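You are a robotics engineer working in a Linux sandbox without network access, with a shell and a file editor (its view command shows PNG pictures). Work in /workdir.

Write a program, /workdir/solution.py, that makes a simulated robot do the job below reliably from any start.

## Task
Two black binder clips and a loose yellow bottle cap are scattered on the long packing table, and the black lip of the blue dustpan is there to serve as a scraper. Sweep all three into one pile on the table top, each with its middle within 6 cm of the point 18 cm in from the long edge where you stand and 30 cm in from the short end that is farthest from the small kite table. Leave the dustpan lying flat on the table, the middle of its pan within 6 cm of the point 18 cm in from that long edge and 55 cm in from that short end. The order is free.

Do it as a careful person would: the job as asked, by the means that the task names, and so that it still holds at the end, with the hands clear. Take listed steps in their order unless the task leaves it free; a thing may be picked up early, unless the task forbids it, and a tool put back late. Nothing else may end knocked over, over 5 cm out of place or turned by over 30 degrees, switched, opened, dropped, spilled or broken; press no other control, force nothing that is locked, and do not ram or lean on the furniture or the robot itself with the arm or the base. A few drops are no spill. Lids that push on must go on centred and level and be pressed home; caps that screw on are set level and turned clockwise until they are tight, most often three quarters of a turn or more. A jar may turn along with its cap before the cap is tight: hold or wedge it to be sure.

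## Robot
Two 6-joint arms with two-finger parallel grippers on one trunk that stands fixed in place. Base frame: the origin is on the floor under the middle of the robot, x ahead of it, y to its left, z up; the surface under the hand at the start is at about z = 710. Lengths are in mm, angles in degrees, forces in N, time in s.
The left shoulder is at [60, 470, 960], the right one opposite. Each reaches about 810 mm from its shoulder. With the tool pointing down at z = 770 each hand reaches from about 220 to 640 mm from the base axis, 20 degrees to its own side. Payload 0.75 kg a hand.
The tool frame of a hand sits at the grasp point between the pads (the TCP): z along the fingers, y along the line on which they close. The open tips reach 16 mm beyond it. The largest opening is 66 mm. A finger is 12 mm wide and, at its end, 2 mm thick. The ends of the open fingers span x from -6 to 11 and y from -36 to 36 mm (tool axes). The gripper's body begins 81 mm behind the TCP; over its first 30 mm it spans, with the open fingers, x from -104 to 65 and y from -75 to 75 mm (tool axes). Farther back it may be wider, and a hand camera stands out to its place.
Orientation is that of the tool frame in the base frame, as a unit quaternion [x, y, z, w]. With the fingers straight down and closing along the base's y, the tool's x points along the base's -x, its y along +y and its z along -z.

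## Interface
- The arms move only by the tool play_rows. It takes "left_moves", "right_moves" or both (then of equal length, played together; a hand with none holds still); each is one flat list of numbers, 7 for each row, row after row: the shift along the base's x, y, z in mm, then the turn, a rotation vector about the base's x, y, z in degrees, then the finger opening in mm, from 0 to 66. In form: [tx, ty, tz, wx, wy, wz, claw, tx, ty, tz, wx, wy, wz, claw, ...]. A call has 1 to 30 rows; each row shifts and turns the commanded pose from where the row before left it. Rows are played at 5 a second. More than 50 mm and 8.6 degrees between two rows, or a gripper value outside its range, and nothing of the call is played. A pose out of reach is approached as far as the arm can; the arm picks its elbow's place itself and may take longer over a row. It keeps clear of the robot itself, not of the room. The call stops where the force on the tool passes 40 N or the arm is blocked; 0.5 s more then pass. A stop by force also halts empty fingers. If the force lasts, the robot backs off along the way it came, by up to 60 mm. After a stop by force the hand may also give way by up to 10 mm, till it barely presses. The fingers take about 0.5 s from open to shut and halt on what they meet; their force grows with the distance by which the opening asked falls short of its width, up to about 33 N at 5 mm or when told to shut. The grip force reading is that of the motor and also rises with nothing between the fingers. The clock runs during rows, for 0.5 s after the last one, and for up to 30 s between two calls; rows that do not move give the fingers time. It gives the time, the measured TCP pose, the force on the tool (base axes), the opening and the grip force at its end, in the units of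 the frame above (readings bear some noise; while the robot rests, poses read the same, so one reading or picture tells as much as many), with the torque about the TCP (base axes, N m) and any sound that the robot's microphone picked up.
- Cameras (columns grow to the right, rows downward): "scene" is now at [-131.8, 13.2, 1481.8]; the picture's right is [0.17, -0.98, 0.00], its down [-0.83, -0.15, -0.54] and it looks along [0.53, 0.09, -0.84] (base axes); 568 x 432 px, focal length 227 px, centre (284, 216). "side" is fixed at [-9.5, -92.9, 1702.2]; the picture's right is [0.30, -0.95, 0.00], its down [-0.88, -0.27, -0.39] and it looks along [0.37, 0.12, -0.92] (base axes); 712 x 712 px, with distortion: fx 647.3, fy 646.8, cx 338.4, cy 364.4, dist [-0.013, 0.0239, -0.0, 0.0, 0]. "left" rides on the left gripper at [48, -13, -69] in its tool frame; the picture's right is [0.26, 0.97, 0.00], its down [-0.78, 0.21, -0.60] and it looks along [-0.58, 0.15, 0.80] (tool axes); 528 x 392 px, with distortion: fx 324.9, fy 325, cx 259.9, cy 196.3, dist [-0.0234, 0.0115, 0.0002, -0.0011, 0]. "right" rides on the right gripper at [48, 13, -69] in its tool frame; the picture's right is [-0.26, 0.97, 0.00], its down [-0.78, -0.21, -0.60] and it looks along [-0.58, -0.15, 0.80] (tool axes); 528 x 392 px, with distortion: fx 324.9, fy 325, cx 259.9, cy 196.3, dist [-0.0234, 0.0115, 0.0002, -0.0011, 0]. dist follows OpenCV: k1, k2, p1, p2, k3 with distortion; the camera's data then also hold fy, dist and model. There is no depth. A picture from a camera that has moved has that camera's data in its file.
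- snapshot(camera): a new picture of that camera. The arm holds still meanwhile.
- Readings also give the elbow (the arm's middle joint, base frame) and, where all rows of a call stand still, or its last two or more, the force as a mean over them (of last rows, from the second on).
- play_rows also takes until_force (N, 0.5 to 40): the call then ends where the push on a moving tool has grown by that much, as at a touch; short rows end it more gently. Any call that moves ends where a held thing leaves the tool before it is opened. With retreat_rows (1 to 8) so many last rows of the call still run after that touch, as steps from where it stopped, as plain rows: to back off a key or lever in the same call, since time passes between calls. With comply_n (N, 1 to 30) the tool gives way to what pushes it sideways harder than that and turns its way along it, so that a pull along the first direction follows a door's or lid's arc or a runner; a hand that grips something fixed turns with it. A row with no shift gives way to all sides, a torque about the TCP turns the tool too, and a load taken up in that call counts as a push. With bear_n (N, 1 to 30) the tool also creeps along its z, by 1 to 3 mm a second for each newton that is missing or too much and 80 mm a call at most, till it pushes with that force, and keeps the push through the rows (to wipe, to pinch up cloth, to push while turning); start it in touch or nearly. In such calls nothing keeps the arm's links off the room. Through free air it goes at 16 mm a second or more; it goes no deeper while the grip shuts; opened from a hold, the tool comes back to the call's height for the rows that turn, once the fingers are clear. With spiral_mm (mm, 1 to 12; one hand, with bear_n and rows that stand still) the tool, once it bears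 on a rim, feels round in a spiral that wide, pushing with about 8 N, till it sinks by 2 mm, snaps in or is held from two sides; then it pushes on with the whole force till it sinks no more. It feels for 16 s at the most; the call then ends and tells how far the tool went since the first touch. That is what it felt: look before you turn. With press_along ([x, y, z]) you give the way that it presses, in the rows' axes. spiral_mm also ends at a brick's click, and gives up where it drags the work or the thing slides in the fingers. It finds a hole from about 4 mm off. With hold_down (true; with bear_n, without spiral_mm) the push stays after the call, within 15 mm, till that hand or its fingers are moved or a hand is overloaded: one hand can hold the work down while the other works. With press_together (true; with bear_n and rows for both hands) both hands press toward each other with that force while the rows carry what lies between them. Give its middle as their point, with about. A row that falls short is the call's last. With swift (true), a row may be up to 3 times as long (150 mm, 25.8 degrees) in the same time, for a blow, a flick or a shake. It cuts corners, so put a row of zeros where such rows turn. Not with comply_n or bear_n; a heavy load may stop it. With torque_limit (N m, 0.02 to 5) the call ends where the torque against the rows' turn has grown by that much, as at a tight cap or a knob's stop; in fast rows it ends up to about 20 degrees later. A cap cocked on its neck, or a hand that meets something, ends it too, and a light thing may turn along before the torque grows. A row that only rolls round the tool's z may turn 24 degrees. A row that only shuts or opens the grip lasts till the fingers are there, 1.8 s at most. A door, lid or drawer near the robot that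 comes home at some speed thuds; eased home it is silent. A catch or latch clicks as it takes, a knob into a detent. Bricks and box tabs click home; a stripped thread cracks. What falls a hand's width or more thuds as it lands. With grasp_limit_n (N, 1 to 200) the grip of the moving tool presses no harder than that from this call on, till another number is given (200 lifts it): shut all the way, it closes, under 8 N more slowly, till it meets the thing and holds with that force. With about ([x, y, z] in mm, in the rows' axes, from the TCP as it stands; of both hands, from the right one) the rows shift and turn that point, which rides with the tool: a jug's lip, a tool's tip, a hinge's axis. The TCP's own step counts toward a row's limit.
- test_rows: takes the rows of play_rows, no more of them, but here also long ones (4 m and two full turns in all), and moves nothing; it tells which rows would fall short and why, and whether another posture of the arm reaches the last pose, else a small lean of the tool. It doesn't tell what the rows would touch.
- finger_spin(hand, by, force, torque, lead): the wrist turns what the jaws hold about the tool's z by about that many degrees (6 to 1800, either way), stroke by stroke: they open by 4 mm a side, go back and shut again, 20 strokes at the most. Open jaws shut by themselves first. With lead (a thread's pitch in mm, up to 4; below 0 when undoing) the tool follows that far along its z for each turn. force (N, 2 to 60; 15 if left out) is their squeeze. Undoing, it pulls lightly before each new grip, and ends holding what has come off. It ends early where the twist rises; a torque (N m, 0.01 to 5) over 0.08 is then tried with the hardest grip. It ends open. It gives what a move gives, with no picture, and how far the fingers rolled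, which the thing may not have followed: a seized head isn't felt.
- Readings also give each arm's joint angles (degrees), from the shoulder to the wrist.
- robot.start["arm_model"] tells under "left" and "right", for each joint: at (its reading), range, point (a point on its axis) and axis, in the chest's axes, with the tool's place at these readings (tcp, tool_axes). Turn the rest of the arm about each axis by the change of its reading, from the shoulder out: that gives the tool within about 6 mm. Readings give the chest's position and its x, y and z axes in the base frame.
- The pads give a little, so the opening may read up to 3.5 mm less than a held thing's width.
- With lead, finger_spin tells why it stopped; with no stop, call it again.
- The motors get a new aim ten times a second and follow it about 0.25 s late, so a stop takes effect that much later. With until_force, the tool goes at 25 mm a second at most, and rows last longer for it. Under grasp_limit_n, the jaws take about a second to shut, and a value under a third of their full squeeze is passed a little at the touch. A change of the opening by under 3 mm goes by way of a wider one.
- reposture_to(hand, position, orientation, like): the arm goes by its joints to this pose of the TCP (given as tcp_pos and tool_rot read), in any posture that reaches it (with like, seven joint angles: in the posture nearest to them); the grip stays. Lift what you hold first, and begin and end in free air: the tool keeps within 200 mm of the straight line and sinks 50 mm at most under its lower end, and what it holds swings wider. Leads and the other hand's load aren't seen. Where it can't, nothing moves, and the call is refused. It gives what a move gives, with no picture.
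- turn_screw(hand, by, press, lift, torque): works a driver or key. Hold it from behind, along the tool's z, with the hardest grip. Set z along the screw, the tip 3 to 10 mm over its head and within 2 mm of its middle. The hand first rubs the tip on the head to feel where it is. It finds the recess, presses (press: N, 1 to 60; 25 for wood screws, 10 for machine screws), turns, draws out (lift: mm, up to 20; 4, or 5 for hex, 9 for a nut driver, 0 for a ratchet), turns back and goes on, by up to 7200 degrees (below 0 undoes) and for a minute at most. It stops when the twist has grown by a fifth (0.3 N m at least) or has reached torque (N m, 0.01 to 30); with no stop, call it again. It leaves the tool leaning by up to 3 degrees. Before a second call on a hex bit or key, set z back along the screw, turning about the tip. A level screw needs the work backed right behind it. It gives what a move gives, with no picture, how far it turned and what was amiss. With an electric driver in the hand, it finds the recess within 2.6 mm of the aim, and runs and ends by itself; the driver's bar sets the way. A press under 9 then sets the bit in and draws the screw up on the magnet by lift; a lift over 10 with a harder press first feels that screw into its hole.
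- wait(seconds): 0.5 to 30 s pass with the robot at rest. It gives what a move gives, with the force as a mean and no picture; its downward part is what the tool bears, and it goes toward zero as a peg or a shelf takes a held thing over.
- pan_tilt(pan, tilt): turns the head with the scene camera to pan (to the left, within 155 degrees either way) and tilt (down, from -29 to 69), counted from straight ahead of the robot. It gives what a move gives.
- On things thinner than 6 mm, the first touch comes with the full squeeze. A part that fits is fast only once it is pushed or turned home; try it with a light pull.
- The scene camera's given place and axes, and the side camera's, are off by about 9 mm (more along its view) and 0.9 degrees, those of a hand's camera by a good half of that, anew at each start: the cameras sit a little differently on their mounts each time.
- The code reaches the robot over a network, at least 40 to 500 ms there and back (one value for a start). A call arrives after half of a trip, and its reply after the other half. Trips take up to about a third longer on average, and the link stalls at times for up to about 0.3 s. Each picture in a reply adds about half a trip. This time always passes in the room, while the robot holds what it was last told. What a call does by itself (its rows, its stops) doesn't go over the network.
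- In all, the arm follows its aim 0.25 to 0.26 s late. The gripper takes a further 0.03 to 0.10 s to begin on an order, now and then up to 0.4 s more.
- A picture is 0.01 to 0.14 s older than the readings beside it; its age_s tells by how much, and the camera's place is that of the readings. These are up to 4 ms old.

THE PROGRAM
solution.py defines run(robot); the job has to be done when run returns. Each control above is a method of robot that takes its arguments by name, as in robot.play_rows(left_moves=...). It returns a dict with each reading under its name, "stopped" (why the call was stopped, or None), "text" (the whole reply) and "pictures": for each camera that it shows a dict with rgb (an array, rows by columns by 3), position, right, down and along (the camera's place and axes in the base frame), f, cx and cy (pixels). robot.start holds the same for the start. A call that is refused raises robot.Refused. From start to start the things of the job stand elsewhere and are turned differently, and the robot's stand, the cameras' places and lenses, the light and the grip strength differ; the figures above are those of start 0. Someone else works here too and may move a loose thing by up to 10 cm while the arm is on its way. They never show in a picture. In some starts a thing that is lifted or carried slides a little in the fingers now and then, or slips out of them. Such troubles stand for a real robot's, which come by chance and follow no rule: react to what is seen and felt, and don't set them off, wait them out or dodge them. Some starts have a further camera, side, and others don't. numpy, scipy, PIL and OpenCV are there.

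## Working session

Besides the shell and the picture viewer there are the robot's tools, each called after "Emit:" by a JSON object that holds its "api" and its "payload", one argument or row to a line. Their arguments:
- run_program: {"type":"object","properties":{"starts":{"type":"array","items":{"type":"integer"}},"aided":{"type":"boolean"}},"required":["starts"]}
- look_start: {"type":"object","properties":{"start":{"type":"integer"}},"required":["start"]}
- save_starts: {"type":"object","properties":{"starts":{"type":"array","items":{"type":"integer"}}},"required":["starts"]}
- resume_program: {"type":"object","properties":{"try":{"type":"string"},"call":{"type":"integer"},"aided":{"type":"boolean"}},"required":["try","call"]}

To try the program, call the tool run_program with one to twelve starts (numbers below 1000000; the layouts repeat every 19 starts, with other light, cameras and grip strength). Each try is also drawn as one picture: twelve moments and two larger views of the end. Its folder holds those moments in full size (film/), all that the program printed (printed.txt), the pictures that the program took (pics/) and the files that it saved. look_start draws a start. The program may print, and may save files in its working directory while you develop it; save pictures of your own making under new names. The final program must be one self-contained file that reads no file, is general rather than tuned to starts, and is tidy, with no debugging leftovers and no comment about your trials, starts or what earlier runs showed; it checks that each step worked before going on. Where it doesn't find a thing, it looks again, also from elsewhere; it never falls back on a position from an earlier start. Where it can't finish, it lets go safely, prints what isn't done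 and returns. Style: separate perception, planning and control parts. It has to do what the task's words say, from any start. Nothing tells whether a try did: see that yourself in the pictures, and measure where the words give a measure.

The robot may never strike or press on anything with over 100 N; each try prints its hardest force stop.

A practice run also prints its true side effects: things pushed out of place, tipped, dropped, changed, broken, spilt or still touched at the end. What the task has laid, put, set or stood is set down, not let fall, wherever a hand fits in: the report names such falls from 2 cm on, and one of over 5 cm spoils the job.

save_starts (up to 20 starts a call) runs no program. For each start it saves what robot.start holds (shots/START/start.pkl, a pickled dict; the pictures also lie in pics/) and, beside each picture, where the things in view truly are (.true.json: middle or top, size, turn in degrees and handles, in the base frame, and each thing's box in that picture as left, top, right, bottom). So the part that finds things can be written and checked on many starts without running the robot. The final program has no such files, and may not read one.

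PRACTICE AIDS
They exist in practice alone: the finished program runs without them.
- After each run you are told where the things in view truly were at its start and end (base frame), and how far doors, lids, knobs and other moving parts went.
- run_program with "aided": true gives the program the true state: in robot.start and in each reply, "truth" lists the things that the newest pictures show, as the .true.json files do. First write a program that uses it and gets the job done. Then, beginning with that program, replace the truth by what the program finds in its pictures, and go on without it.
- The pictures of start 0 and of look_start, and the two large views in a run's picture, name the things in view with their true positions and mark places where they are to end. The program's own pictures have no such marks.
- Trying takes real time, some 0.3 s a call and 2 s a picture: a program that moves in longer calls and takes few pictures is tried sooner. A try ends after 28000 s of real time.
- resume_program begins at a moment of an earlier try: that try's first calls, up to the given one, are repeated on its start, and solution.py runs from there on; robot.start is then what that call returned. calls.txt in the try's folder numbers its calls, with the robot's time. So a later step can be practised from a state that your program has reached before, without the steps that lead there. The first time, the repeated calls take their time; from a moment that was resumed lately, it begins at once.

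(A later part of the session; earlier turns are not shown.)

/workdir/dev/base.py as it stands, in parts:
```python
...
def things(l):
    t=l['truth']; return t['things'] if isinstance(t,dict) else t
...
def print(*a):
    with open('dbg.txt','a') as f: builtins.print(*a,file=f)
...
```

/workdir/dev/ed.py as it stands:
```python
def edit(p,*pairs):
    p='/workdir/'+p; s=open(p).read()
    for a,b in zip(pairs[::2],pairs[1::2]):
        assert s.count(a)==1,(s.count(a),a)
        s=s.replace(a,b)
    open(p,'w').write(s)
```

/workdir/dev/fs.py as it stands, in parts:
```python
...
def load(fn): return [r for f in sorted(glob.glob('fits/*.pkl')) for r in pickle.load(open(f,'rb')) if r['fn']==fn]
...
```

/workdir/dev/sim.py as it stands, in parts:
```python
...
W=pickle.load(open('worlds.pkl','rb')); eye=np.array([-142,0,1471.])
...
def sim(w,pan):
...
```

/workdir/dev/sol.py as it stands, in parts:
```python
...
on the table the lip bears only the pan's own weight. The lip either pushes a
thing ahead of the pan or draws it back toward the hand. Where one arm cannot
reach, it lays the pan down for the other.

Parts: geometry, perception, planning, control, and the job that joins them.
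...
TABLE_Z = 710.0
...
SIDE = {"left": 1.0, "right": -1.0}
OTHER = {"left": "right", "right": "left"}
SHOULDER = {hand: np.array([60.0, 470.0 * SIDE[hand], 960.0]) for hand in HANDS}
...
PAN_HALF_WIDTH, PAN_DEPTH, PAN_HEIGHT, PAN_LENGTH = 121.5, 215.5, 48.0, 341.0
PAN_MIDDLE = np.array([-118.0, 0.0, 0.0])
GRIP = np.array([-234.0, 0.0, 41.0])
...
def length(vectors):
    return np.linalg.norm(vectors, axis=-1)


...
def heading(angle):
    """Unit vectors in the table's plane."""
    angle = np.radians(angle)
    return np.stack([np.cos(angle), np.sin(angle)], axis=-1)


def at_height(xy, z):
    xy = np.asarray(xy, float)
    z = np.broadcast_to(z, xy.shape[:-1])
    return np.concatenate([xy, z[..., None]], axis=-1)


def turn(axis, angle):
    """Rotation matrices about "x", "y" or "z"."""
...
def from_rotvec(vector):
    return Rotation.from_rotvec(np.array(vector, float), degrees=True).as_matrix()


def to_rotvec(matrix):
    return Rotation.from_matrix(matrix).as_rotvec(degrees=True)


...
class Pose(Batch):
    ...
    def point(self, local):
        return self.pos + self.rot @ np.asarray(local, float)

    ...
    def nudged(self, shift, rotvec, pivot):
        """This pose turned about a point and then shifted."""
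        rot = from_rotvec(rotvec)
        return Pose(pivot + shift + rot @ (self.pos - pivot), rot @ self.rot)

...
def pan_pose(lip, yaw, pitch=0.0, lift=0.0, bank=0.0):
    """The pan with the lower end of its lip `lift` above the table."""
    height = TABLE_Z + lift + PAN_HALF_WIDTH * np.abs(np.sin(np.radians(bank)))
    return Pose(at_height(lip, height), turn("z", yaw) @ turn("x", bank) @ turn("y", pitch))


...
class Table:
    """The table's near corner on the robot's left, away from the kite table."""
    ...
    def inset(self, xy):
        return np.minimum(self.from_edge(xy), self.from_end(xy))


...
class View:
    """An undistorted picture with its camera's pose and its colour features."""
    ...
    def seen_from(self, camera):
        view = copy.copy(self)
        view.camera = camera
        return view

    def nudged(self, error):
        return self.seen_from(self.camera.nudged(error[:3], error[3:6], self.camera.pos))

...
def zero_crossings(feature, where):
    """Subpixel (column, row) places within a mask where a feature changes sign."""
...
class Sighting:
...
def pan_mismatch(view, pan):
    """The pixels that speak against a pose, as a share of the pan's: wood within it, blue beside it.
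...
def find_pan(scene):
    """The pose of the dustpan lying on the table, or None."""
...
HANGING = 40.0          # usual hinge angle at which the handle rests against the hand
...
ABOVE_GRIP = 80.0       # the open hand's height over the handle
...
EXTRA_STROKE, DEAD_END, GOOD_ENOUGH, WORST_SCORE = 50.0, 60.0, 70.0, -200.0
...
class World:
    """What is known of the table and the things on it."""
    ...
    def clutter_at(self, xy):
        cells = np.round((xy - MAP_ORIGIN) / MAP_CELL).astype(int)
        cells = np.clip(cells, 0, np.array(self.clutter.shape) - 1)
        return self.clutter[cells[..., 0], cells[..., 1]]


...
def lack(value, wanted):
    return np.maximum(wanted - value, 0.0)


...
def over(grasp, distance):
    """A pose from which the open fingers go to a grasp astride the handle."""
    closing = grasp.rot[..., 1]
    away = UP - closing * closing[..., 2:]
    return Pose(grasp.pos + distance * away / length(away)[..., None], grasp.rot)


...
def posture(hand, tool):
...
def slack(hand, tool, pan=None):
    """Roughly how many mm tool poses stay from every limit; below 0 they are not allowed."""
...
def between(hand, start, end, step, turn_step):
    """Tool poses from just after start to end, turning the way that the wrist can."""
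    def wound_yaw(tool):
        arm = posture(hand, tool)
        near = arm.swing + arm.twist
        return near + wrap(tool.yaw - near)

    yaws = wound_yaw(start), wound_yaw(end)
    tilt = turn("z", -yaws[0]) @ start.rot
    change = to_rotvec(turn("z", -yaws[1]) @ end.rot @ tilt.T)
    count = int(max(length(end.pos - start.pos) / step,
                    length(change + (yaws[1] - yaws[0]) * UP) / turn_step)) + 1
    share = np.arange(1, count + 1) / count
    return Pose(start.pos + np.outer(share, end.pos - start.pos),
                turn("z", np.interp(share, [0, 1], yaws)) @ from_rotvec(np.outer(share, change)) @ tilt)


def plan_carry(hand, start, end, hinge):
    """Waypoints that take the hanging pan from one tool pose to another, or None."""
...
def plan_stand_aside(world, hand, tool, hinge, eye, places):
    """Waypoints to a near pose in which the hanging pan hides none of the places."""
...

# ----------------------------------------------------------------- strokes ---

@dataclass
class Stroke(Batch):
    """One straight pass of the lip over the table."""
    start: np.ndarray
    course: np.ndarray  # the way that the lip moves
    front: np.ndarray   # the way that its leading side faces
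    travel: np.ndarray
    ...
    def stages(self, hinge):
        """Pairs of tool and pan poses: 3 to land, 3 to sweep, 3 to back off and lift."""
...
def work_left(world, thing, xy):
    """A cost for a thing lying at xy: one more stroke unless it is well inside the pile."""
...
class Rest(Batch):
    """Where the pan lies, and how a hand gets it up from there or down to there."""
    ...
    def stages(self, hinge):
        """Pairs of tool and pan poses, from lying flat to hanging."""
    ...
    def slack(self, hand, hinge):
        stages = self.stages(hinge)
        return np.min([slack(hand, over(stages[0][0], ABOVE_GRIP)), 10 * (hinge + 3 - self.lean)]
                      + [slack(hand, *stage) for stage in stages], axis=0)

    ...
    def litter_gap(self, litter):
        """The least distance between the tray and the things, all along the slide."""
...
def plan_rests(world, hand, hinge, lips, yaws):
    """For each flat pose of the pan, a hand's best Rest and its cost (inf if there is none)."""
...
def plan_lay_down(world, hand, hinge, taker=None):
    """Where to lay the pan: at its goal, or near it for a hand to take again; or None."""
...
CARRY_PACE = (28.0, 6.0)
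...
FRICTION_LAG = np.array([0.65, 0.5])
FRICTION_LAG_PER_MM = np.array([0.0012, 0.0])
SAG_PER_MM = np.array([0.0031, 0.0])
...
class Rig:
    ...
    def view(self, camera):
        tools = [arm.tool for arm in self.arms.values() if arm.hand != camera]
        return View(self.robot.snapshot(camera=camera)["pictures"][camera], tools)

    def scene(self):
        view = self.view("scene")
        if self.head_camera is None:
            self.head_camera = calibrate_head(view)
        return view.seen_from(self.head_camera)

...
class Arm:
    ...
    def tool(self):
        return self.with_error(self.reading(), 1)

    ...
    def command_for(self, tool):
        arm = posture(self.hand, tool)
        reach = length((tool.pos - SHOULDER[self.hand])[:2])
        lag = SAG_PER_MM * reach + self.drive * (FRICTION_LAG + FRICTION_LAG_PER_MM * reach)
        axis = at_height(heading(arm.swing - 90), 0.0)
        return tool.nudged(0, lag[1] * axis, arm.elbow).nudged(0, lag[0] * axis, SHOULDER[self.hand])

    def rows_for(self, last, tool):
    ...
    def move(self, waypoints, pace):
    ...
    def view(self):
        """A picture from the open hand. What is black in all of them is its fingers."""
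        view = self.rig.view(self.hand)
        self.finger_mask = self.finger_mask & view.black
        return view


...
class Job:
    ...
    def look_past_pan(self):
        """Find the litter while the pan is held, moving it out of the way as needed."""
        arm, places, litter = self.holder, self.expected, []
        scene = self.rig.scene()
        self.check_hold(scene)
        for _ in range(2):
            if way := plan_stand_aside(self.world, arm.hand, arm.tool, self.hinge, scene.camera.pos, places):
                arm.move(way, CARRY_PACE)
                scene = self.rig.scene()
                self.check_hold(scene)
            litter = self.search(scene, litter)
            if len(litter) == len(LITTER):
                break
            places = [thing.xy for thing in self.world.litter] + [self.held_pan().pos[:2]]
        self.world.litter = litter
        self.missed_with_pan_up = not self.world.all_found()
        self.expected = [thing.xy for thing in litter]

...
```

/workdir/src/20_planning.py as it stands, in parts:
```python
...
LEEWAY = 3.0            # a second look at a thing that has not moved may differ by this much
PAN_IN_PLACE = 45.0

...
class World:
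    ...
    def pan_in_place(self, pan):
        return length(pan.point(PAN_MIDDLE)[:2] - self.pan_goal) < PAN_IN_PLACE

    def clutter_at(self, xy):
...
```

View /workdir/runs/018_start3816/film.png

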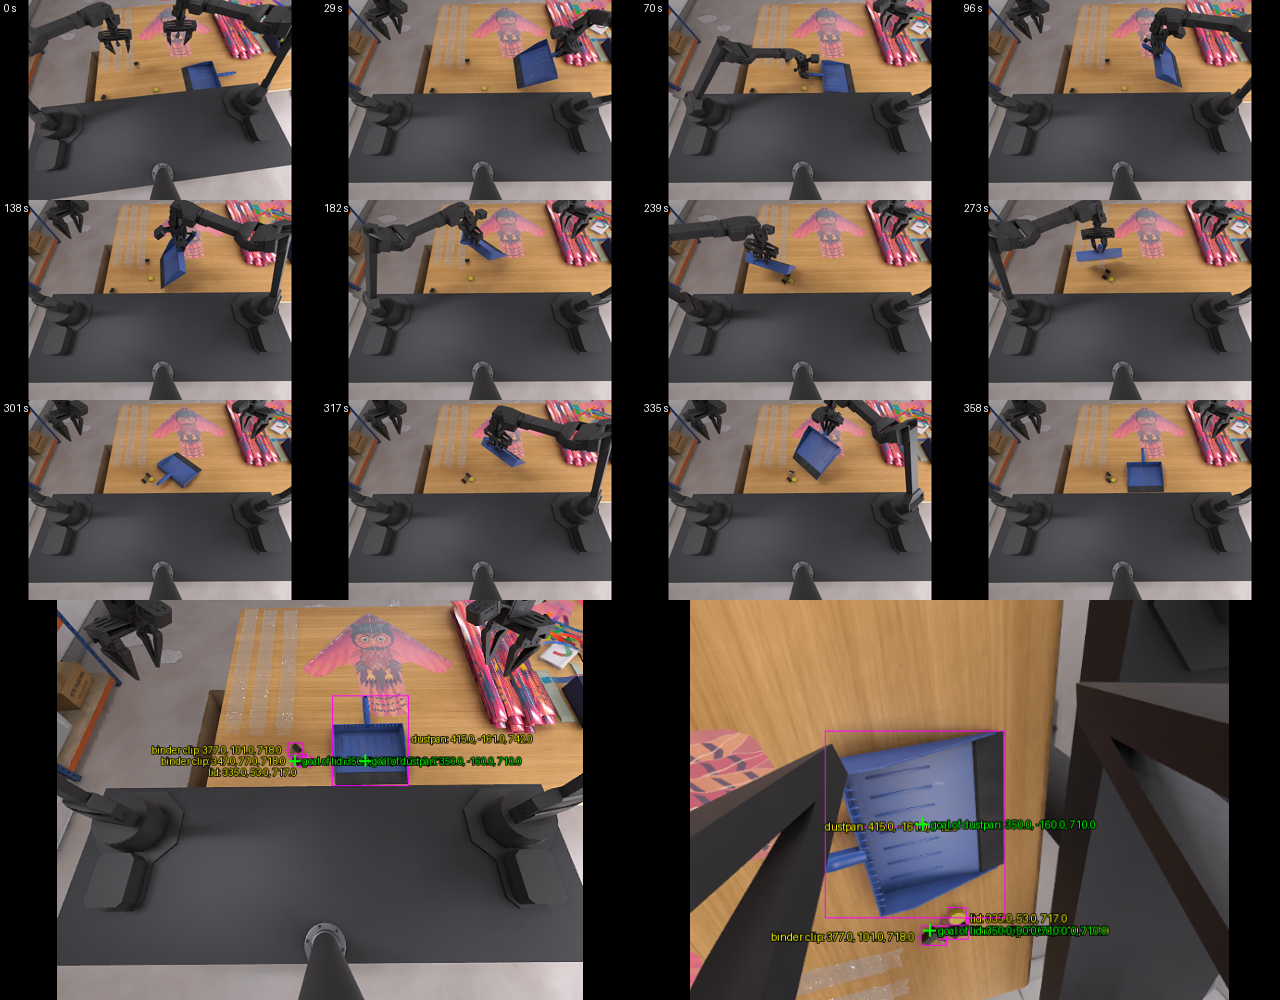

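```bash
cd /workdir/dev && cat > sim2.py <<'EOF'
from sim import *
from multiprocessing import Pool
def one(a):
    k,seed=a; tb,c,L,lip,yaw=W[k]; r=np.random.default_rng(seed*100+k); T=Table(*tb); pan=pan_pose(lip,yaw)
    while True:
        S=[Sighting(l[0],l[1].astype(float).copy(),1) for l in sorted(L,key=lambda l:(l[0],-l[1][1]))]; i=r.integers(3); S[i].xy=S[i].xy+r.uniform(50,100)*heading(r.uniform(0,360)); w=World(T,c,S)
        if T.inset(S[i].xy)>30 and not w.clutter_at(S[i].xy) and Rest(lip,np.array(yaw),0,np.array(0.)).litter_gap(S)>0: break
    xy=S[i].xy.copy(); out,ok=sim(w,pan); n=sum('/p' in o for o in out)
    print(k,seed,ok,S[i].kind,xy,'edge',tb[0],n,'' if ok and n<7 else ' '.join(out[:12]),flush=True)
if __name__=='__main__':
    with Pool(2) as p: p.map(one,[(k,s) for s in range(3) for k in range(19)],1)
EOF
OMP_NUM_THREADS=1 timeout 560 python sim2.py
```

```text
0 0 True clip [545.  42.] edge [220. 440.] 3 
2 0 True clip [ 570. -126.] edge [220. 340.] 3 
1 0 True clip [301. 154.] edge [170. 340.] 4 
3 0 True clip [ 544. -144.] edge [220. 440.] 4 
5 0 True clip [419. 127.] edge [220. 440.] 2 
4 0 True clip [ 553. -116.] edge [170. 390.] 5 
6 0 True clip [268. 420.] edge [220. 540.] 3 
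7 0 True clip [462. -43.] edge [170. 390.] 3 
8 0 True clip [509.  27.] edge [220. 390.] 3 
10 0 True clip [485. -72.] edge [170. 390.] 3 
9 0 True clip [ 508. -179.] edge [220. 390.] 3 
12 0 True clip [439. 382.] edge [220. 440.] 4 
11 0 True cap [260. -65.] edge [220. 390.] 4 
13 0 True clip [555. -76.] edge [220. 440.] 4 
15 0 True clip [493. 181.] edge [270. 490.] 3 
14 0 True cap [ 300. -135.] edge [220. 340.] 4 
16 0 True clip [311. 354.] edge [170. 390.] 4 
17 0 True clip [349. -15.] edge [120. 440.] 3 
0 1 True clip [465. 103.] edge [220. 440.] 3 
18 0 True clip [498. 113.] edge [220. 440.] 3 
2 1 True clip [372.  75.] edge [220. 340.] 3 
1 1 True cap [ 285. -136.] edge [170. 340.] 3 
3 1 True clip [467. 394.] edge [220. 440.] 3 
4 1 True clip [496. -22.] edge [170. 390.] 4 
6 1 True clip [351. 407.] edge [220. 540.] 3 
5 1 True cap [402.  87.] edge [220. 440.] 3 
7 1 True clip [335. 304.] edge [170. 390.] 3 
8 1 True cap [380.  35.] edge [220. 390.] 3 
9 1 True clip [251. 114.] edge [220. 390.] 3 
10 1 True clip [351. 116.] edge [170. 390.] 2 
11 1 True clip [384. 302.] edge [220. 390.] 3 
13 1 True cap [355.  75.] edge [220. 440.] 3 
12 1 True cap [348. -58.] edge [220. 440.] 4 
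15 1 True clip [635. 106.] edge [270. 490.] 3 
14 1 True cap [268. -47.] edge [220. 340.] 4 
16 1 True cap [360. -45.] edge [170. 390.] 4 
18 1 True clip [270. 353.] edge [220. 440.] 3 
0 2 True cap [402.  46.] edge [220. 440.] 2 
17 1 False cap [174.  -5.] edge [120. 440.] 2 R(l8 s35) push2:127/p31/sc156/T6 lay[64. -0.] y-105 l-8 s0 L(l24 s0) Bdrag1:-96/p39/sc94/T60 v0 lay[64. -0.] y-105 l24 s0 R(l-8 s0) lay[64. -0.] y-105 l-8 s0 L(l24 s0) lay[64. -0.] y-105 l24 s0 R(l-8 s0)
1 2 True clip [ 441. -149.] edge [170. 340.] 4 
2 2 True cap [ 349. -136.] edge [220. 340.] 3 
3 2 True cap [377.  65.] edge [220. 440.] 3 
4 2 True clip [ 411. -166.] edge [170. 390.] 4 
5 2 True clip [367. 258.] edge [220. 440.] 3 
6 2 True clip [383. 370.] edge [220. 540.] 3 
7 2 True cap [326. -70.] edge [170. 390.] 3 
8 2 True clip [573.  18.] edge [220. 390.] 4 
9 2 True clip [ 496. -165.] edge [220. 390.] 3 
11 2 True cap [337.  47.] edge [220. 390.] 3 
10 2 True clip [536. -11.] edge [170. 390.] 4 
12 2 True cap [256.  37.] edge [220. 440.] 4 
13 2 True clip [273. 396.] edge [220. 440.] 4 
14 2 True cap [388. -49.] edge [220. 340.] 3 
15 2 True clip [596. 104.] edge [270. 490.] 3 
16 2 True clip [443. 168.] edge [170. 390.] 4 
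17 2 True clip [393. -80.] edge [120. 440.] 3 
18 2 True clip [311. 182.] edge [220. 440.] 3 
```

```bash
cd /workdir && awk 'length>100 {print FILENAME": "FNR": "length": "$0}' src/*.py; python -m pyflakes dev/sol.py; python - <<'EOF'
import ast,re
s=open('dev/sol.py').read(); t=ast.parse(s)
names=set()
for n in ast.walk(t):
    if isinstance(n,(ast.FunctionDef,ast.ClassDef)): names.add(n.name)
    if isinstance(n,ast.Name) and isinstance(n.ctx,ast.Store): names.add(n.id)
    if isinstance(n,ast.Attribute) and isinstance(n.ctx,ast.Store): names.add(n.attr)
    if isinstance(n,ast.arg): names.add(n.arg)
print([n for n in names if len(re.findall(r'\b'+n+r'\b',s))<2])
EOF
python --version
```

```text
src/10_perception.py: 337: 101:     wall = np.array([[-PAN_DEPTH, PAN_HALF_WIDTH, PAN_HEIGHT], [-PAN_DEPTH, PAN_HALF_WIDTH - 1.5, 0],
src/10_perception.py: 358: 106:     blue_outline = zero_crossings(background, ndimage.binary_dilation(blue, iterations=2) & ~view.fingers)
src/10_perception.py: 386: 101:     """The pixels that speak against a pose, as a share of the pan's: wood within it, blue beside it.
src/20_planning.py: 201: 104:                 turn("z", np.interp(share, [0, 1], yaws)) @ from_rotvec(np.outer(share, change)) @ tilt)
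src/20_planning.py: 212: 101:     hubs = [np.array([x, SIDE[hand] * y]) for x in (330, 380, 430, 480) for y in (40, 130, 220, 310)]
src/20_planning.py: 347: 102:         aims, (0, -11, 11, -21, 21), (0, -35, 35, -60, 60, -80, 80), (0, 1), (31, 39, 47, 55), (0, 1))
src/20_planning.py: 404: 101:     weight = strokes.start + heading(strokes.front) * np.where(strokes.drawn > 0, 100, -100)[:, None]
src/20_planning.py: 445: 103:         """For each hand that can move a thing so: its best stroke's worth, the hand and the stroke."""
src/20_planning.py: 475: 101:             if all(worth < work_left(world, thing, thing.xy) - GOOD_ENOUGH for worth, *_ in options):
src/20_planning.py: 553: 102:     place_cost = np.hypot(dx, dy) + 3 * np.abs(spin) + plan_rests(world, hand, HANGING, lips, yaws)[1]
src/20_planning.py: 558: 101:     room = np.min([slack(hand, tools) for tools in (over(grasps, ABOVE_GRIP), grasps, ends)], axis=0)
src/20_planning.py: 566: 104:     offsets = [range(-24, 25, 12)] * 2 if taker is None else [range(-64, 161, 32), range(-160, 449, 32)]
src/30_control.py: 110: 101:         return tool.nudged(0, lag[1] * axis, arm.elbow).nudged(0, lag[0] * axis, SHOULDER[self.hand])
src/30_control.py: 113: 101:         before, old, new = self.command_for(last), posture(self.hand, last), posture(self.hand, tool)
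src/30_control.py: 138: 101:             off = length(tool.pos - self.tool.pos), 3 * length(to_rotvec(tool.rot @ self.tool.rot.T))
src/40_job.py: 101: 109:             if way := plan_stand_aside(self.world, arm.hand, arm.tool, self.hinge, scene.camera.pos, places):
src/40_job.py: 139: 101:         if pan_mismatch(self.rig.scene(), self.pan) > pan_mismatch(self.clear_view, self.pan) + 0.01:
src/40_job.py: 220: 101:         arm.move([over(arm.tool, lack(arm.tool.pos[2], TABLE_Z + GRIP[2] + ABOVE_GRIP))], CARRY_PACE)
src/40_job.py: 248: 104:         rests = (plan_lay_down(self.world, hand, self.hinge, who) for who in (taker, OTHER[hand], hand))
src/40_job.py: 305: 101:             way = rest and plan_carry(arm.hand, arm.tool, rest.stages(self.hinge)[-1][0], self.hinge)
['__getitem__']
Python 3.13.15
python3.13: No module named pyflakes
```

```bash
cd /workdir/dev && python - <<'EOF'
from ed import edit
edit('src/00_head.py',
'''thing ahead of the pan or draws it back toward the hand. Where one arm cannot
reach, it lays the pan down for the other.
''','''thing ahead of the pan or draws it back toward the hand; one end of it may be
raised to spare other things. Each stroke is planned from a new look at the
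table. Where one arm cannot reach, it lays the pan down for the other.
''')
edit('src/10_perception.py',
'''    wall = np.array([[-PAN_DEPTH, PAN_HALF_WIDTH, PAN_HEIGHT], [-PAN_DEPTH, PAN_HALF_WIDTH - 1.5, 0],
                     [-1, PAN_HALF_WIDTH, 0], [-164, PAN_HALF_WIDTH, PAN_HEIGHT - 2]])
''','''    wall = np.array([[-PAN_DEPTH, 0, PAN_HEIGHT], [-PAN_DEPTH, -1.5, 0],
                     [-1, 0, 0], [-164, 0, PAN_HEIGHT - 2]]) + [0, PAN_HALF_WIDTH, 0]
''',
'''    blue_outline = zero_crossings(background, ndimage.binary_dilation(blue, iterations=2) & ~view.fingers)
''','''    near_blue = ndimage.binary_dilation(blue, iterations=2) & ~view.fingers
    blue_outline = zero_crossings(background, near_blue)
''',
'''    """The pixels that speak against a pose, as a share of the pan's: wood within it, blue beside it.

    An arm in front of the pan is neither.
''','''    """The pixels that speak against a pose, as a share of the pan's.

    They show wood within the pan or blue beside it; an arm in front of it is neither.
''')
edit('src/20_planning.py',
'''    return Pose(start.pos + np.outer(share, end.pos - start.pos),
                turn("z", np.interp(share, [0, 1], yaws)) @ from_rotvec(np.outer(share, change)) @ tilt)
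''','''    tilts = from_rotvec(np.outer(share, change)) @ tilt
    return Pose(start.pos + np.outer(share, end.pos - start.pos),
                turn("z", np.interp(share, [0, 1], yaws)) @ tilts)
''',
'''    hubs = [np.array([x, SIDE[hand] * y]) for x in (330, 380, 430, 480) for y in (40, 130, 220, 310)]
''','''    hubs = [np.array([x, SIDE[hand] * y]) for x in range(330, 481, 50) for y in range(40, 311, 90)]
''',
'''        aims, (0, -11, 11, -21, 21), (0, -35, 35, -60, 60, -80, 80), (0, 1), (31, 39, 47, 55), (0, 1))
''','''        aims, SKEWS, OFFSETS, (0, 1), PITCHES, (0, 1))
''',
'''# ----------------------------------------------------------------- strokes ---

''','''# ----------------------------------------------------------------- strokes ---

SKEWS = (0, -11, 11, -21, 21)               # between the lip's front and its course
OFFSETS = (0, -35, 35, -60, 60, -80, 80)    # of the lip's middle from the thing
PITCHES = (31, 39, 47, 55)


''',
'''    weight = strokes.start + heading(strokes.front) * np.where(strokes.drawn > 0, 100, -100)[:, None]
''','''    weight = strokes.start - 100 * heading(strokes.front + 180 * strokes.drawn)
''',
'''"""For each hand that can move a thing so: its best stroke's worth, the hand and the stroke."""''',
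'''"""The best (worth, hand, stroke) of each hand that can move a thing so."""''',
'''            if all(worth < work_left(world, thing, thing.xy) - GOOD_ENOUGH for worth, *_ in options):
''','''            good = work_left(world, thing, thing.xy) - GOOD_ENOUGH
            if all(worth < good for worth, *_ in options):
''',
'''    place_cost = np.hypot(dx, dy) + 3 * np.abs(spin) + plan_rests(world, hand, HANGING, lips, yaws)[1]
''','''    _, place_cost = plan_rests(world, hand, HANGING, lips, yaws)
    place_cost += np.hypot(dx, dy) + 3 * np.abs(spin)
''',
'''    room = np.min([slack(hand, tools) for tools in (over(grasps, ABOVE_GRIP), grasps, ends)], axis=0)
''','''    room = np.min([slack(hand, tool) for tool in (over(grasps, ABOVE_GRIP), grasps, ends)], axis=0)
''',
'''    offsets = [range(-24, 25, 12)] * 2 if taker is None else [range(-64, 161, 32), range(-160, 449, 32)]
''','''    offsets = [range(-64, 161, 32), range(-160, 449, 32)] if taker else [range(-24, 25, 12)] * 2
''')
edit('src/30_control.py',
'''        lag = SAG_PER_MM * reach + self.drive * (FRICTION_LAG + FRICTION_LAG_PER_MM * reach)
        axis = at_height(heading(arm.swing - 90), 0.0)
        return tool.nudged(0, lag[1] * axis, arm.elbow).nudged(0, lag[0] * axis, SHOULDER[self.hand])
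''','''        lag = SAG_PER_MM * reach + self.drive * (FRICTION_LAG + FRICTION_LAG_PER_MM * reach)
        at_shoulder, at_elbow = np.outer(lag, at_height(heading(arm.swing - 90), 0.0))
        return tool.nudged(0, at_elbow, arm.elbow).nudged(0, at_shoulder, SHOULDER[self.hand])
''',
'''        before, old, new = self.command_for(last), posture(self.hand, last), posture(self.hand, tool)
''','''        before = self.command_for(last)
        old, new = posture(self.hand, last), posture(self.hand, tool)
''',
'''            off = length(tool.pos - self.tool.pos), 3 * length(to_rotvec(tool.rot @ self.tool.rot.T))
            if max(off) > within:
''','''            now = self.tool
            if max(length(tool.pos - now.pos), 3 * length(to_rotvec(tool.rot @ now.rot.T))) > within:
'''.replace('if max(length(tool.pos - now.pos), 3 * length(to_rotvec(tool.rot @ now.rot.T))) > within:','off = length(tool.pos - now.pos), 3 * length(to_rotvec(tool.rot @ now.rot.T))\n            if max(off) > within:'))
edit('src/40_job.py',
'''        for _ in range(2):
            if way := plan_stand_aside(self.world, arm.hand, arm.tool, self.hinge, scene.camera.pos, places):
''','''        eye = scene.camera.pos
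        for _ in range(2):
            if way := plan_stand_aside(self.world, arm.hand, arm.tool, self.hinge, eye, places):
''',
'''        if pan_mismatch(self.rig.scene(), self.pan) > pan_mismatch(self.clear_view, self.pan) + 0.01:
''','''        before, now = (pan_mismatch(view, self.pan) for view in (self.clear_view, self.rig.scene()))
        if now > before + 0.01:
''',
'''        arm.move([over(arm.tool, lack(arm.tool.pos[2], TABLE_Z + GRIP[2] + ABOVE_GRIP))], CARRY_PACE)
''','''        rise = lack(arm.tool.pos[2], TABLE_Z + GRIP[2] + ABOVE_GRIP)
        arm.move([over(arm.tool, rise)], CARRY_PACE)
''',
'''        rests = (plan_lay_down(self.world, hand, self.hinge, who) for who in (taker, OTHER[hand], hand))
''','''        rests = (plan_lay_down(self.world, hand, self.hinge, who)
                 for who in (taker, OTHER[hand], hand))
''',
'''            way = rest and plan_carry(arm.hand, arm.tool, rest.stages(self.hinge)[-1][0], self.hinge)
''','''            above = rest and rest.stages(self.hinge)[-1][0]
            way = above and plan_carry(arm.hand, arm.tool, above, self.hinge)
''')
EOF
./build.sh; awk 'length>100' sol.py; python harvest.py '018*'; cat > tilt.py <<'EOF'
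from fs import *
def t(r):
    v=View(r['pic']).seen_from(Pose(*r['cam'])); p=sol.find_pan(v)
    return None if p is None else (r['run'],r['n'],round(float(np.degrees(np.arccos(min(1,p.rot[2,2])))),1))
if __name__=='__main__':
    with Pool(2) as p: O=p.map(t,load('find_pan'))
    print(len(O),[o for o in O if o is None or o[2]>0])
EOF
OMP_NUM_THREADS=1 python tilt.py
```

```text
195 []
```

```bash
cd /workdir/dev && python - <<'EOF'
from ed import edit
edit('src/20_planning.py',
'''        return length(pan.point(PAN_MIDDLE)[:2] - self.pan_goal) < PAN_IN_PLACE
''','''        flat = pan.rot[2, 2] > np.cos(np.radians(PAN_FLAT))
        return flat and length(pan.point(PAN_MIDDLE)[:2] - self.pan_goal) < PAN_IN_PLACE
''','PAN_IN_PLACE = 45.0','PAN_IN_PLACE, PAN_FLAT = 42.0, 2.5')
EOF
./build.sh dev; python sim.py | cut -c1-60
```

```text
0 True 1.7s R(l8 s0) lay[  0. -32.] y-90 l0 s0 L(l24 s0) v0 
1 True 12.7s R(l8 s0) push2:142/p55/sc146/T0 drag02:-6/p39/s
2 True 8.5s R(l8 s35) drag2:142k21/p39/sc150/T0 v0 push0:60/
3 True 5.9s R(l8 s0) push02:118/p31/sc177/T0 lay[ 32. -32.] 
4 True 6.3s R(l-8 s70) push2:125k-21/p31/sc165/T0 lay[0. 0.]
5 True 8.7s R(l8 s0) lay[0. 0.] y-90 l-8 s0 L(l24 s0) v1 dra
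6 True 1.9s R(l8 s0) lay[  0. -96.] y-60 l8 s0 L(l16 s0) v0 
7 True 7.4s R(l8 s35) drag2:160k21/p39/sc105/T0 v0 lay[0. 0.
8 True 10.3s R(l8 s0) drag02:-145/p31/sc-29/T0 v0 push02:96/
9 True 7.9s R(l8 s0) push02:124/p47/sc158/T0 hub lay[0. 0.] 
10 True 5.9s R(l8 s35) push02:140/p55/sc123/T0 hub lay[0. 0.
11 True 6.0s R(l8 s0) drag2:142k21/p39/sc109/T0 v0 lay[ 0. 3
12 True 4.1s R(l8 s35) Bdrag2:-155/p31/sc-84/T42 v0 push02:9
13 True 9.3s R(l8 s35) drag2:-147/p31/sc-8/T0 v0 push02:103/
14 True 8.0s R(l0 s0) drag02:138/p47/sc158/T0 v0 push0:55/p5
15 True 5.9s R(l8 s0) push02:60/p31/sc132/T0 v0 lay[-0.  0.]
16 True 14.6s R(l8 s35) lay[0. 0.] y-90 l8 s0 L(l24 s0) v0 B
17 True 12.2s R(l8 s35) push02:129k11/p47/sc127/T0 hub lay[6
18 True 10.0s R(l0 s0) hub lay[  0. -32.] y-90 l0 s0 L(l24 s
```

Emit:
{"api": "run_program", "payload": {
  "starts": [3800,3803,3806,3808,3810,3811,3813,5701,5702,5705,5716,5717]
}}

```text
start 3800: the program ran to its end; ended at 138 s after 81 calls; force stops 0; side effects: none; picture: runs/019_start3800/film.png
truly, at the start (base frame, mm): binder clip middle [359.0, 332.0, 718.0], turned 10.0 degrees; packing table front top [350.0, -310.0, 710.0], turned -90.0 degrees; binder clip middle [484.0, 26.0, 718.0], turned 141.0 degrees; lid middle [320.0, 30.0, 717.0], turned -90.0 degrees; dustpan middle [370.0, -261.0, 742.0], turned 4.0 degrees
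truly, at the end (base frame, mm): binder clip middle [395.0, 165.0, 718.0], turned 8.0 degrees; packing table front top [350.0, -310.0, 710.0], turned -90.0 degrees; binder clip middle [421.0, 119.0, 718.0], turned 154.0 degrees; lid middle [387.0, 120.0, 717.0], turned -99.0 degrees; dustpan middle [390.0, -69.0, 742.0], turned -61.0 degrees
The clips and the cap are in the pile, and the dustpan lies at its place.

start 3803: the program ran to its end; ended at 178 s after 92 calls; force stops 0; side effects: none; picture: runs/019_start3803/film.png
truly, at the start (base frame, mm): binder clip middle [442.0, 338.0, 718.0], turned 169.0 degrees; packing table front top [350.0, -310.0, 710.0], turned -90.0 degrees; binder clip middle [524.0, -85.0, 718.0], turned 110.0 degrees; lid middle [320.0, 30.0, 717.0], turned -90.0 degrees; dustpan middle [333.0, -236.0, 742.0], turned -86.0 degrees
truly, at the end (base frame, mm): binder clip middle [395.0, 146.0, 718.0], turned 165.0 degrees; packing table front top [350.0, -310.0, 710.0], turned -90.0 degrees; binder clip middle [406.0, 117.0, 718.0], turned 130.0 degrees; lid middle [367.0, 132.0, 717.0], turned -102.0 degrees; dustpan middle [381.0, -63.0, 742.0], turned -60.0 degrees
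The clips and the cap are in the pile, and the dustpan lies at its place.

start 3806: the program ran to its end; ended at 181 s after 95 calls; force stops 0; side effects: none; picture: runs/019_start3806/film.png
truly, at the start (base frame, mm): binder clip middle [314.0, 371.0, 718.0], turned 152.0 degrees; packing table front top [350.0, -210.0, 710.0], turned -90.0 degrees; binder clip middle [545.0, 71.0, 718.0], turned 111.0 degrees; lid middle [320.0, 130.0, 717.0], turned -90.0 degrees; dustpan middle [365.0, -252.0, 742.0], turned 0.0 degrees
truly, at the end (base frame, mm): binder clip middle [398.0, 256.0, 718.0], turned 162.0 degrees; packing table front top [350.0, -210.0, 710.0], turned -90.0 degrees; binder clip middle [409.0, 212.0, 718.0], turned 154.0 degrees; lid middle [382.0, 217.0, 717.0], turned -87.0 degrees; dustpan middle [388.0, 29.0, 742.0], turned -63.0 degrees
Trying again: the left arm stopped: stopped in row 14 (left hand): the held thing left the tool; the commanded pose is now the measured one
The clips and the cap are in the pile, and the dustpan lies at its place.

start 3808: the program ran to its end; ended at 379 s after 213 calls; force stops 6, the hardest at 40 N; side effects: none; picture: runs/019_start3808/film.png
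truly, at the start (base frame, mm): binder clip middle [335.0, 329.0, 718.0], turned -160.0 degrees; packing table front top [350.0, -360.0, 710.0], turned -90.0 degrees; binder clip middle [551.0, -63.0, 718.0], turned 34.0 degrees; lid middle [320.0, -20.0, 717.0], turned -90.0 degrees; dustpan middle [401.0, -321.0, 742.0], turned -4.0 degrees
truly, at the end (base frame, mm): binder clip middle [413.0, 110.0, 718.0], turned -119.0 degrees; packing table front top [350.0, -360.0, 710.0], turned -90.0 degrees; binder clip middle [402.0, 74.0, 718.0], turned 29.0 degrees; lid middle [374.0, 63.0, 717.0], turned -109.0 degrees; dustpan middle [380.0, -119.0, 742.0], turned -61.0 degrees
Trying again: the left arm stopped: stopped in row 3 (left hand): the force on the tool passed its limit at 40 N (the readings are from after the stop); the commanded pose is now the measured one
Trying again: the left arm stopped: stopped in row 4 (left hand): the force on the tool passed its limit at 40 N (the readings are from after the stop); the commanded pose is now the measured one
Trying again: the left arm stopped: stopped in row 4 (left hand): the force on the tool passed its limit at 40 N (the readings are from after the stop); the commanded pose is now the measured one
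Trying again: the left arm stopped: stopped in row 3 (left hand): the force on the tool passed its limit at 40 N (the readings are from after the stop); the commanded pose is now the measured one
Trying again: the left arm stopped: stopped in row 4 (left hand): the force on the tool passed its limit at 40 N (the readings are from after the stop); the commanded pose is now the measured one
Trying again: the left arm stopped: stopped in row 6 (left hand): the force on the tool passed its limit at 40 N (the readings are from after the stop); the commanded pose is now the measured one
The clips and the cap are in the pile, and the dustpan lies at its place.

start 3810: the program ran to its end; ended at 145 s after 84 calls; force stops 0; side effects: none; picture: runs/019_start3810/film.png
truly, at the start (base frame, mm): binder clip middle [369.0, 190.0, 718.0], turned 43.0 degrees; packing table front top [300.0, -360.0, 710.0], turned -90.0 degrees; binder clip middle [456.0, -19.0, 718.0], turned 33.0 degrees; lid middle [270.0, -20.0, 717.0], turned -90.0 degrees; dustpan middle [332.0, -244.0, 742.0], turned -93.0 degrees
truly, at the end (base frame, mm): binder clip middle [337.0, 122.0, 718.0], turned 57.0 degrees; packing table front top [300.0, -360.0, 710.0], turned -90.0 degrees; binder clip middle [354.0, 77.0, 718.0], turned 45.0 degrees; lid middle [328.0, 72.0, 717.0], turned -97.0 degrees; dustpan middle [336.0, -119.0, 742.0], turned -61.0 degrees
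The clips and the cap are in the pile, and the dustpan lies at its place.

start 3811: the program ran to its end; ended at 141 s after 78 calls; force stops 0; side effects: none; picture: runs/019_start3811/film.png
truly, at the start (base frame, mm): binder clip middle [442.0, 304.0, 718.0], turned -114.0 degrees; packing table front top [350.0, -360.0, 710.0], turned -90.0 degrees; binder clip middle [511.0, 4.0, 718.0], turned -143.0 degrees; lid middle [320.0, -20.0, 717.0], turned -90.0 degrees; dustpan middle [410.0, -368.0, 742.0], turned 90.0 degrees
truly, at the end (base frame, mm): binder clip middle [423.0, 124.0, 718.0], turned -63.0 degrees; packing table front top [350.0, -360.0, 710.0], turned -90.0 degrees; binder clip middle [414.0, 72.0, 718.0], turned -160.0 degrees; lid middle [374.0, 82.0, 717.0], turned -81.0 degrees; dustpan middle [385.0, -107.0, 742.0], turned -61.0 degrees
The clips and the cap are in the pile, and the dustpan lies at its place.

start 3813: the program ran to its end; ended at 142 s after 80 calls; force stops 0; side effects: none; picture: runs/019_start3813/film.png
truly, at the start (base frame, mm): binder clip middle [328.0, 354.0, 718.0], turned -65.0 degrees; packing table front top [350.0, -310.0, 710.0], turned -90.0 degrees; binder clip middle [520.0, 10.0, 718.0], turned 152.0 degrees; lid middle [320.0, 30.0, 717.0], turned -90.0 degrees; dustpan middle [328.0, -326.0, 742.0], turned 89.0 degrees
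truly, at the end (base frame, mm): binder clip middle [421.0, 178.0, 718.0], turned -37.0 degrees; packing table front top [350.0, -310.0, 710.0], turned -90.0 degrees; binder clip middle [416.0, 118.0, 718.0], turned 163.0 degrees; lid middle [384.0, 117.0, 717.0], turned -98.0 degrees; dustpan middle [388.0, -71.0, 742.0], turned -60.0 degrees
The clips and the cap are in the pile, and the dustpan lies at its place.

start 5701: the program ran to its end; ended at 199 s after 109 calls; force stops 0; side effects: none; picture: runs/019_start5701/film.png
truly, at the start (base frame, mm): binder clip middle [241.0, 77.0, 718.0], turned -7.0 degrees; packing table front top [300.0, -410.0, 710.0], turned -90.0 degrees; binder clip middle [473.0, -76.0, 718.0], turned -43.0 degrees; lid middle [270.0, -70.0, 717.0], turned -90.0 degrees; dustpan middle [405.0, -322.0, 742.0], turned -88.0 degrees
truly, at the end (base frame, mm): binder clip middle [333.0, 64.0, 718.0], turned 63.0 degrees; packing table front top [300.0, -410.0, 710.0], turned -90.0 degrees; binder clip middle [383.0, 48.0, 718.0], turned -52.0 degrees; lid middle [357.0, 10.0, 717.0], turned -101.0 degrees; dustpan middle [351.0, -164.0, 742.0], turned -76.0 degrees
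The clips and the cap are in the pile, and the dustpan lies at its place.

start 5702: the program ran to its end; ended at 160 s after 90 calls; force stops 0; side effects: none; picture: runs/019_start5702/film.png
truly, at the start (base frame, mm): binder clip middle [337.0, 146.0, 718.0], turned 130.0 degrees; packing table front top [350.0, -410.0, 710.0], turned -90.0 degrees; binder clip middle [545.0, -66.0, 718.0], turned -131.0 degrees; lid middle [320.0, -70.0, 717.0], turned -90.0 degrees; dustpan middle [316.0, -332.0, 742.0], turned 86.0 degrees
truly, at the end (base frame, mm): binder clip middle [398.0, 59.0, 718.0], turned 88.0 degrees; packing table front top [350.0, -410.0, 710.0], turned -90.0 degrees; binder clip middle [439.0, 17.0, 718.0], turned -102.0 degrees; lid middle [399.0, 27.0, 717.0], turned -78.0 degrees; dustpan middle [385.0, -144.0, 742.0], turned -61.0 degrees
The clips and the cap are in the pile, and the dustpan lies at its place.

start 5705: the program ran to its end; ended at 170 s after 81 calls; force stops 0; side effects: none; picture: runs/019_start5705/film.png
truly, at the start (base frame, mm): binder clip middle [340.0, 313.0, 718.0], turned -51.0 degrees; packing table front top [350.0, -310.0, 710.0], turned -90.0 degrees; binder clip middle [509.0, 136.0, 718.0], turned 68.0 degrees; lid middle [320.0, 30.0, 717.0], turned -90.0 degrees; dustpan middle [393.0, -301.0, 742.0], turned 88.0 degrees
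truly, at the end (base frame, mm): binder clip middle [403.0, 175.0, 718.0], turned -50.0 degrees; packing table front top [350.0, -310.0, 710.0], turned -90.0 degrees; binder clip middle [411.0, 134.0, 718.0], turned 79.0 degrees; lid middle [377.0, 118.0, 717.0], turned -71.0 degrees; dustpan middle [386.0, -69.0, 742.0], turned -61.0 degrees
The clips and the cap are in the pile, and the dustpan lies at its place.

start 5716: the program ran to its end; ended at 405 s after 216 calls; force stops 0; side effects: none; picture: runs/019_start5716/film.png
truly, at the start (base frame, mm): binder clip middle [252.0, 314.0, 718.0], turned 153.0 degrees; packing table front top [300.0, -360.0, 710.0], turned -90.0 degrees; binder clip middle [494.0, 98.0, 718.0], turned 104.0 degrees; lid middle [270.0, -20.0, 717.0], turned -90.0 degrees; dustpan middle [309.0, -394.0, 742.0], turned 90.0 degrees
truly, at the end (base frame, mm): binder clip middle [337.0, 101.0, 718.0], turned -129.0 degrees; packing table front top [300.0, -360.0, 710.0], turned -90.0 degrees; binder clip middle [375.0, 105.0, 718.0], turned 12.0 degrees; lid middle [336.0, 70.0, 717.0], turned -91.0 degrees; dustpan middle [345.0, -107.0, 742.0], turned -76.0 degrees
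Trying again: the right arm stopped: stopped in row 11 (right hand): the held thing left the tool; the commanded pose is now the measured one
Trying again: the dustpan is not under the hand
The clips and the cap are in the pile, and the dustpan lies at its place.

start 5717: the program ran to its end; ended at 191 s after 111 calls; force stops 0; side effects: none; picture: runs/019_start5717/film.png
truly, at the start (base frame, mm): binder clip middle [335.0, 320.0, 718.0], turned 133.0 degrees; packing table front top [250.0, -310.0, 710.0], turned -90.0 degrees; binder clip middle [403.0, 6.0, 718.0], turned -74.0 degrees; lid middle [220.0, 30.0, 717.0], turned -90.0 degrees; dustpan middle [310.0, -318.0, 742.0], turned 90.0 degrees
truly, at the end (base frame, mm): binder clip middle [326.0, 149.0, 718.0], turned 158.0 degrees; packing table front top [250.0, -310.0, 710.0], turned -90.0 degrees; binder clip middle [339.0, 105.0, 718.0], turned -91.0 degrees; lid middle [294.0, 127.0, 717.0], turned -86.0 degrees; dustpan middle [339.0, -56.0, 742.0], turned -104.0 degrees
The clips and the cap are in the pile, and the dustpan lies at its place.
```

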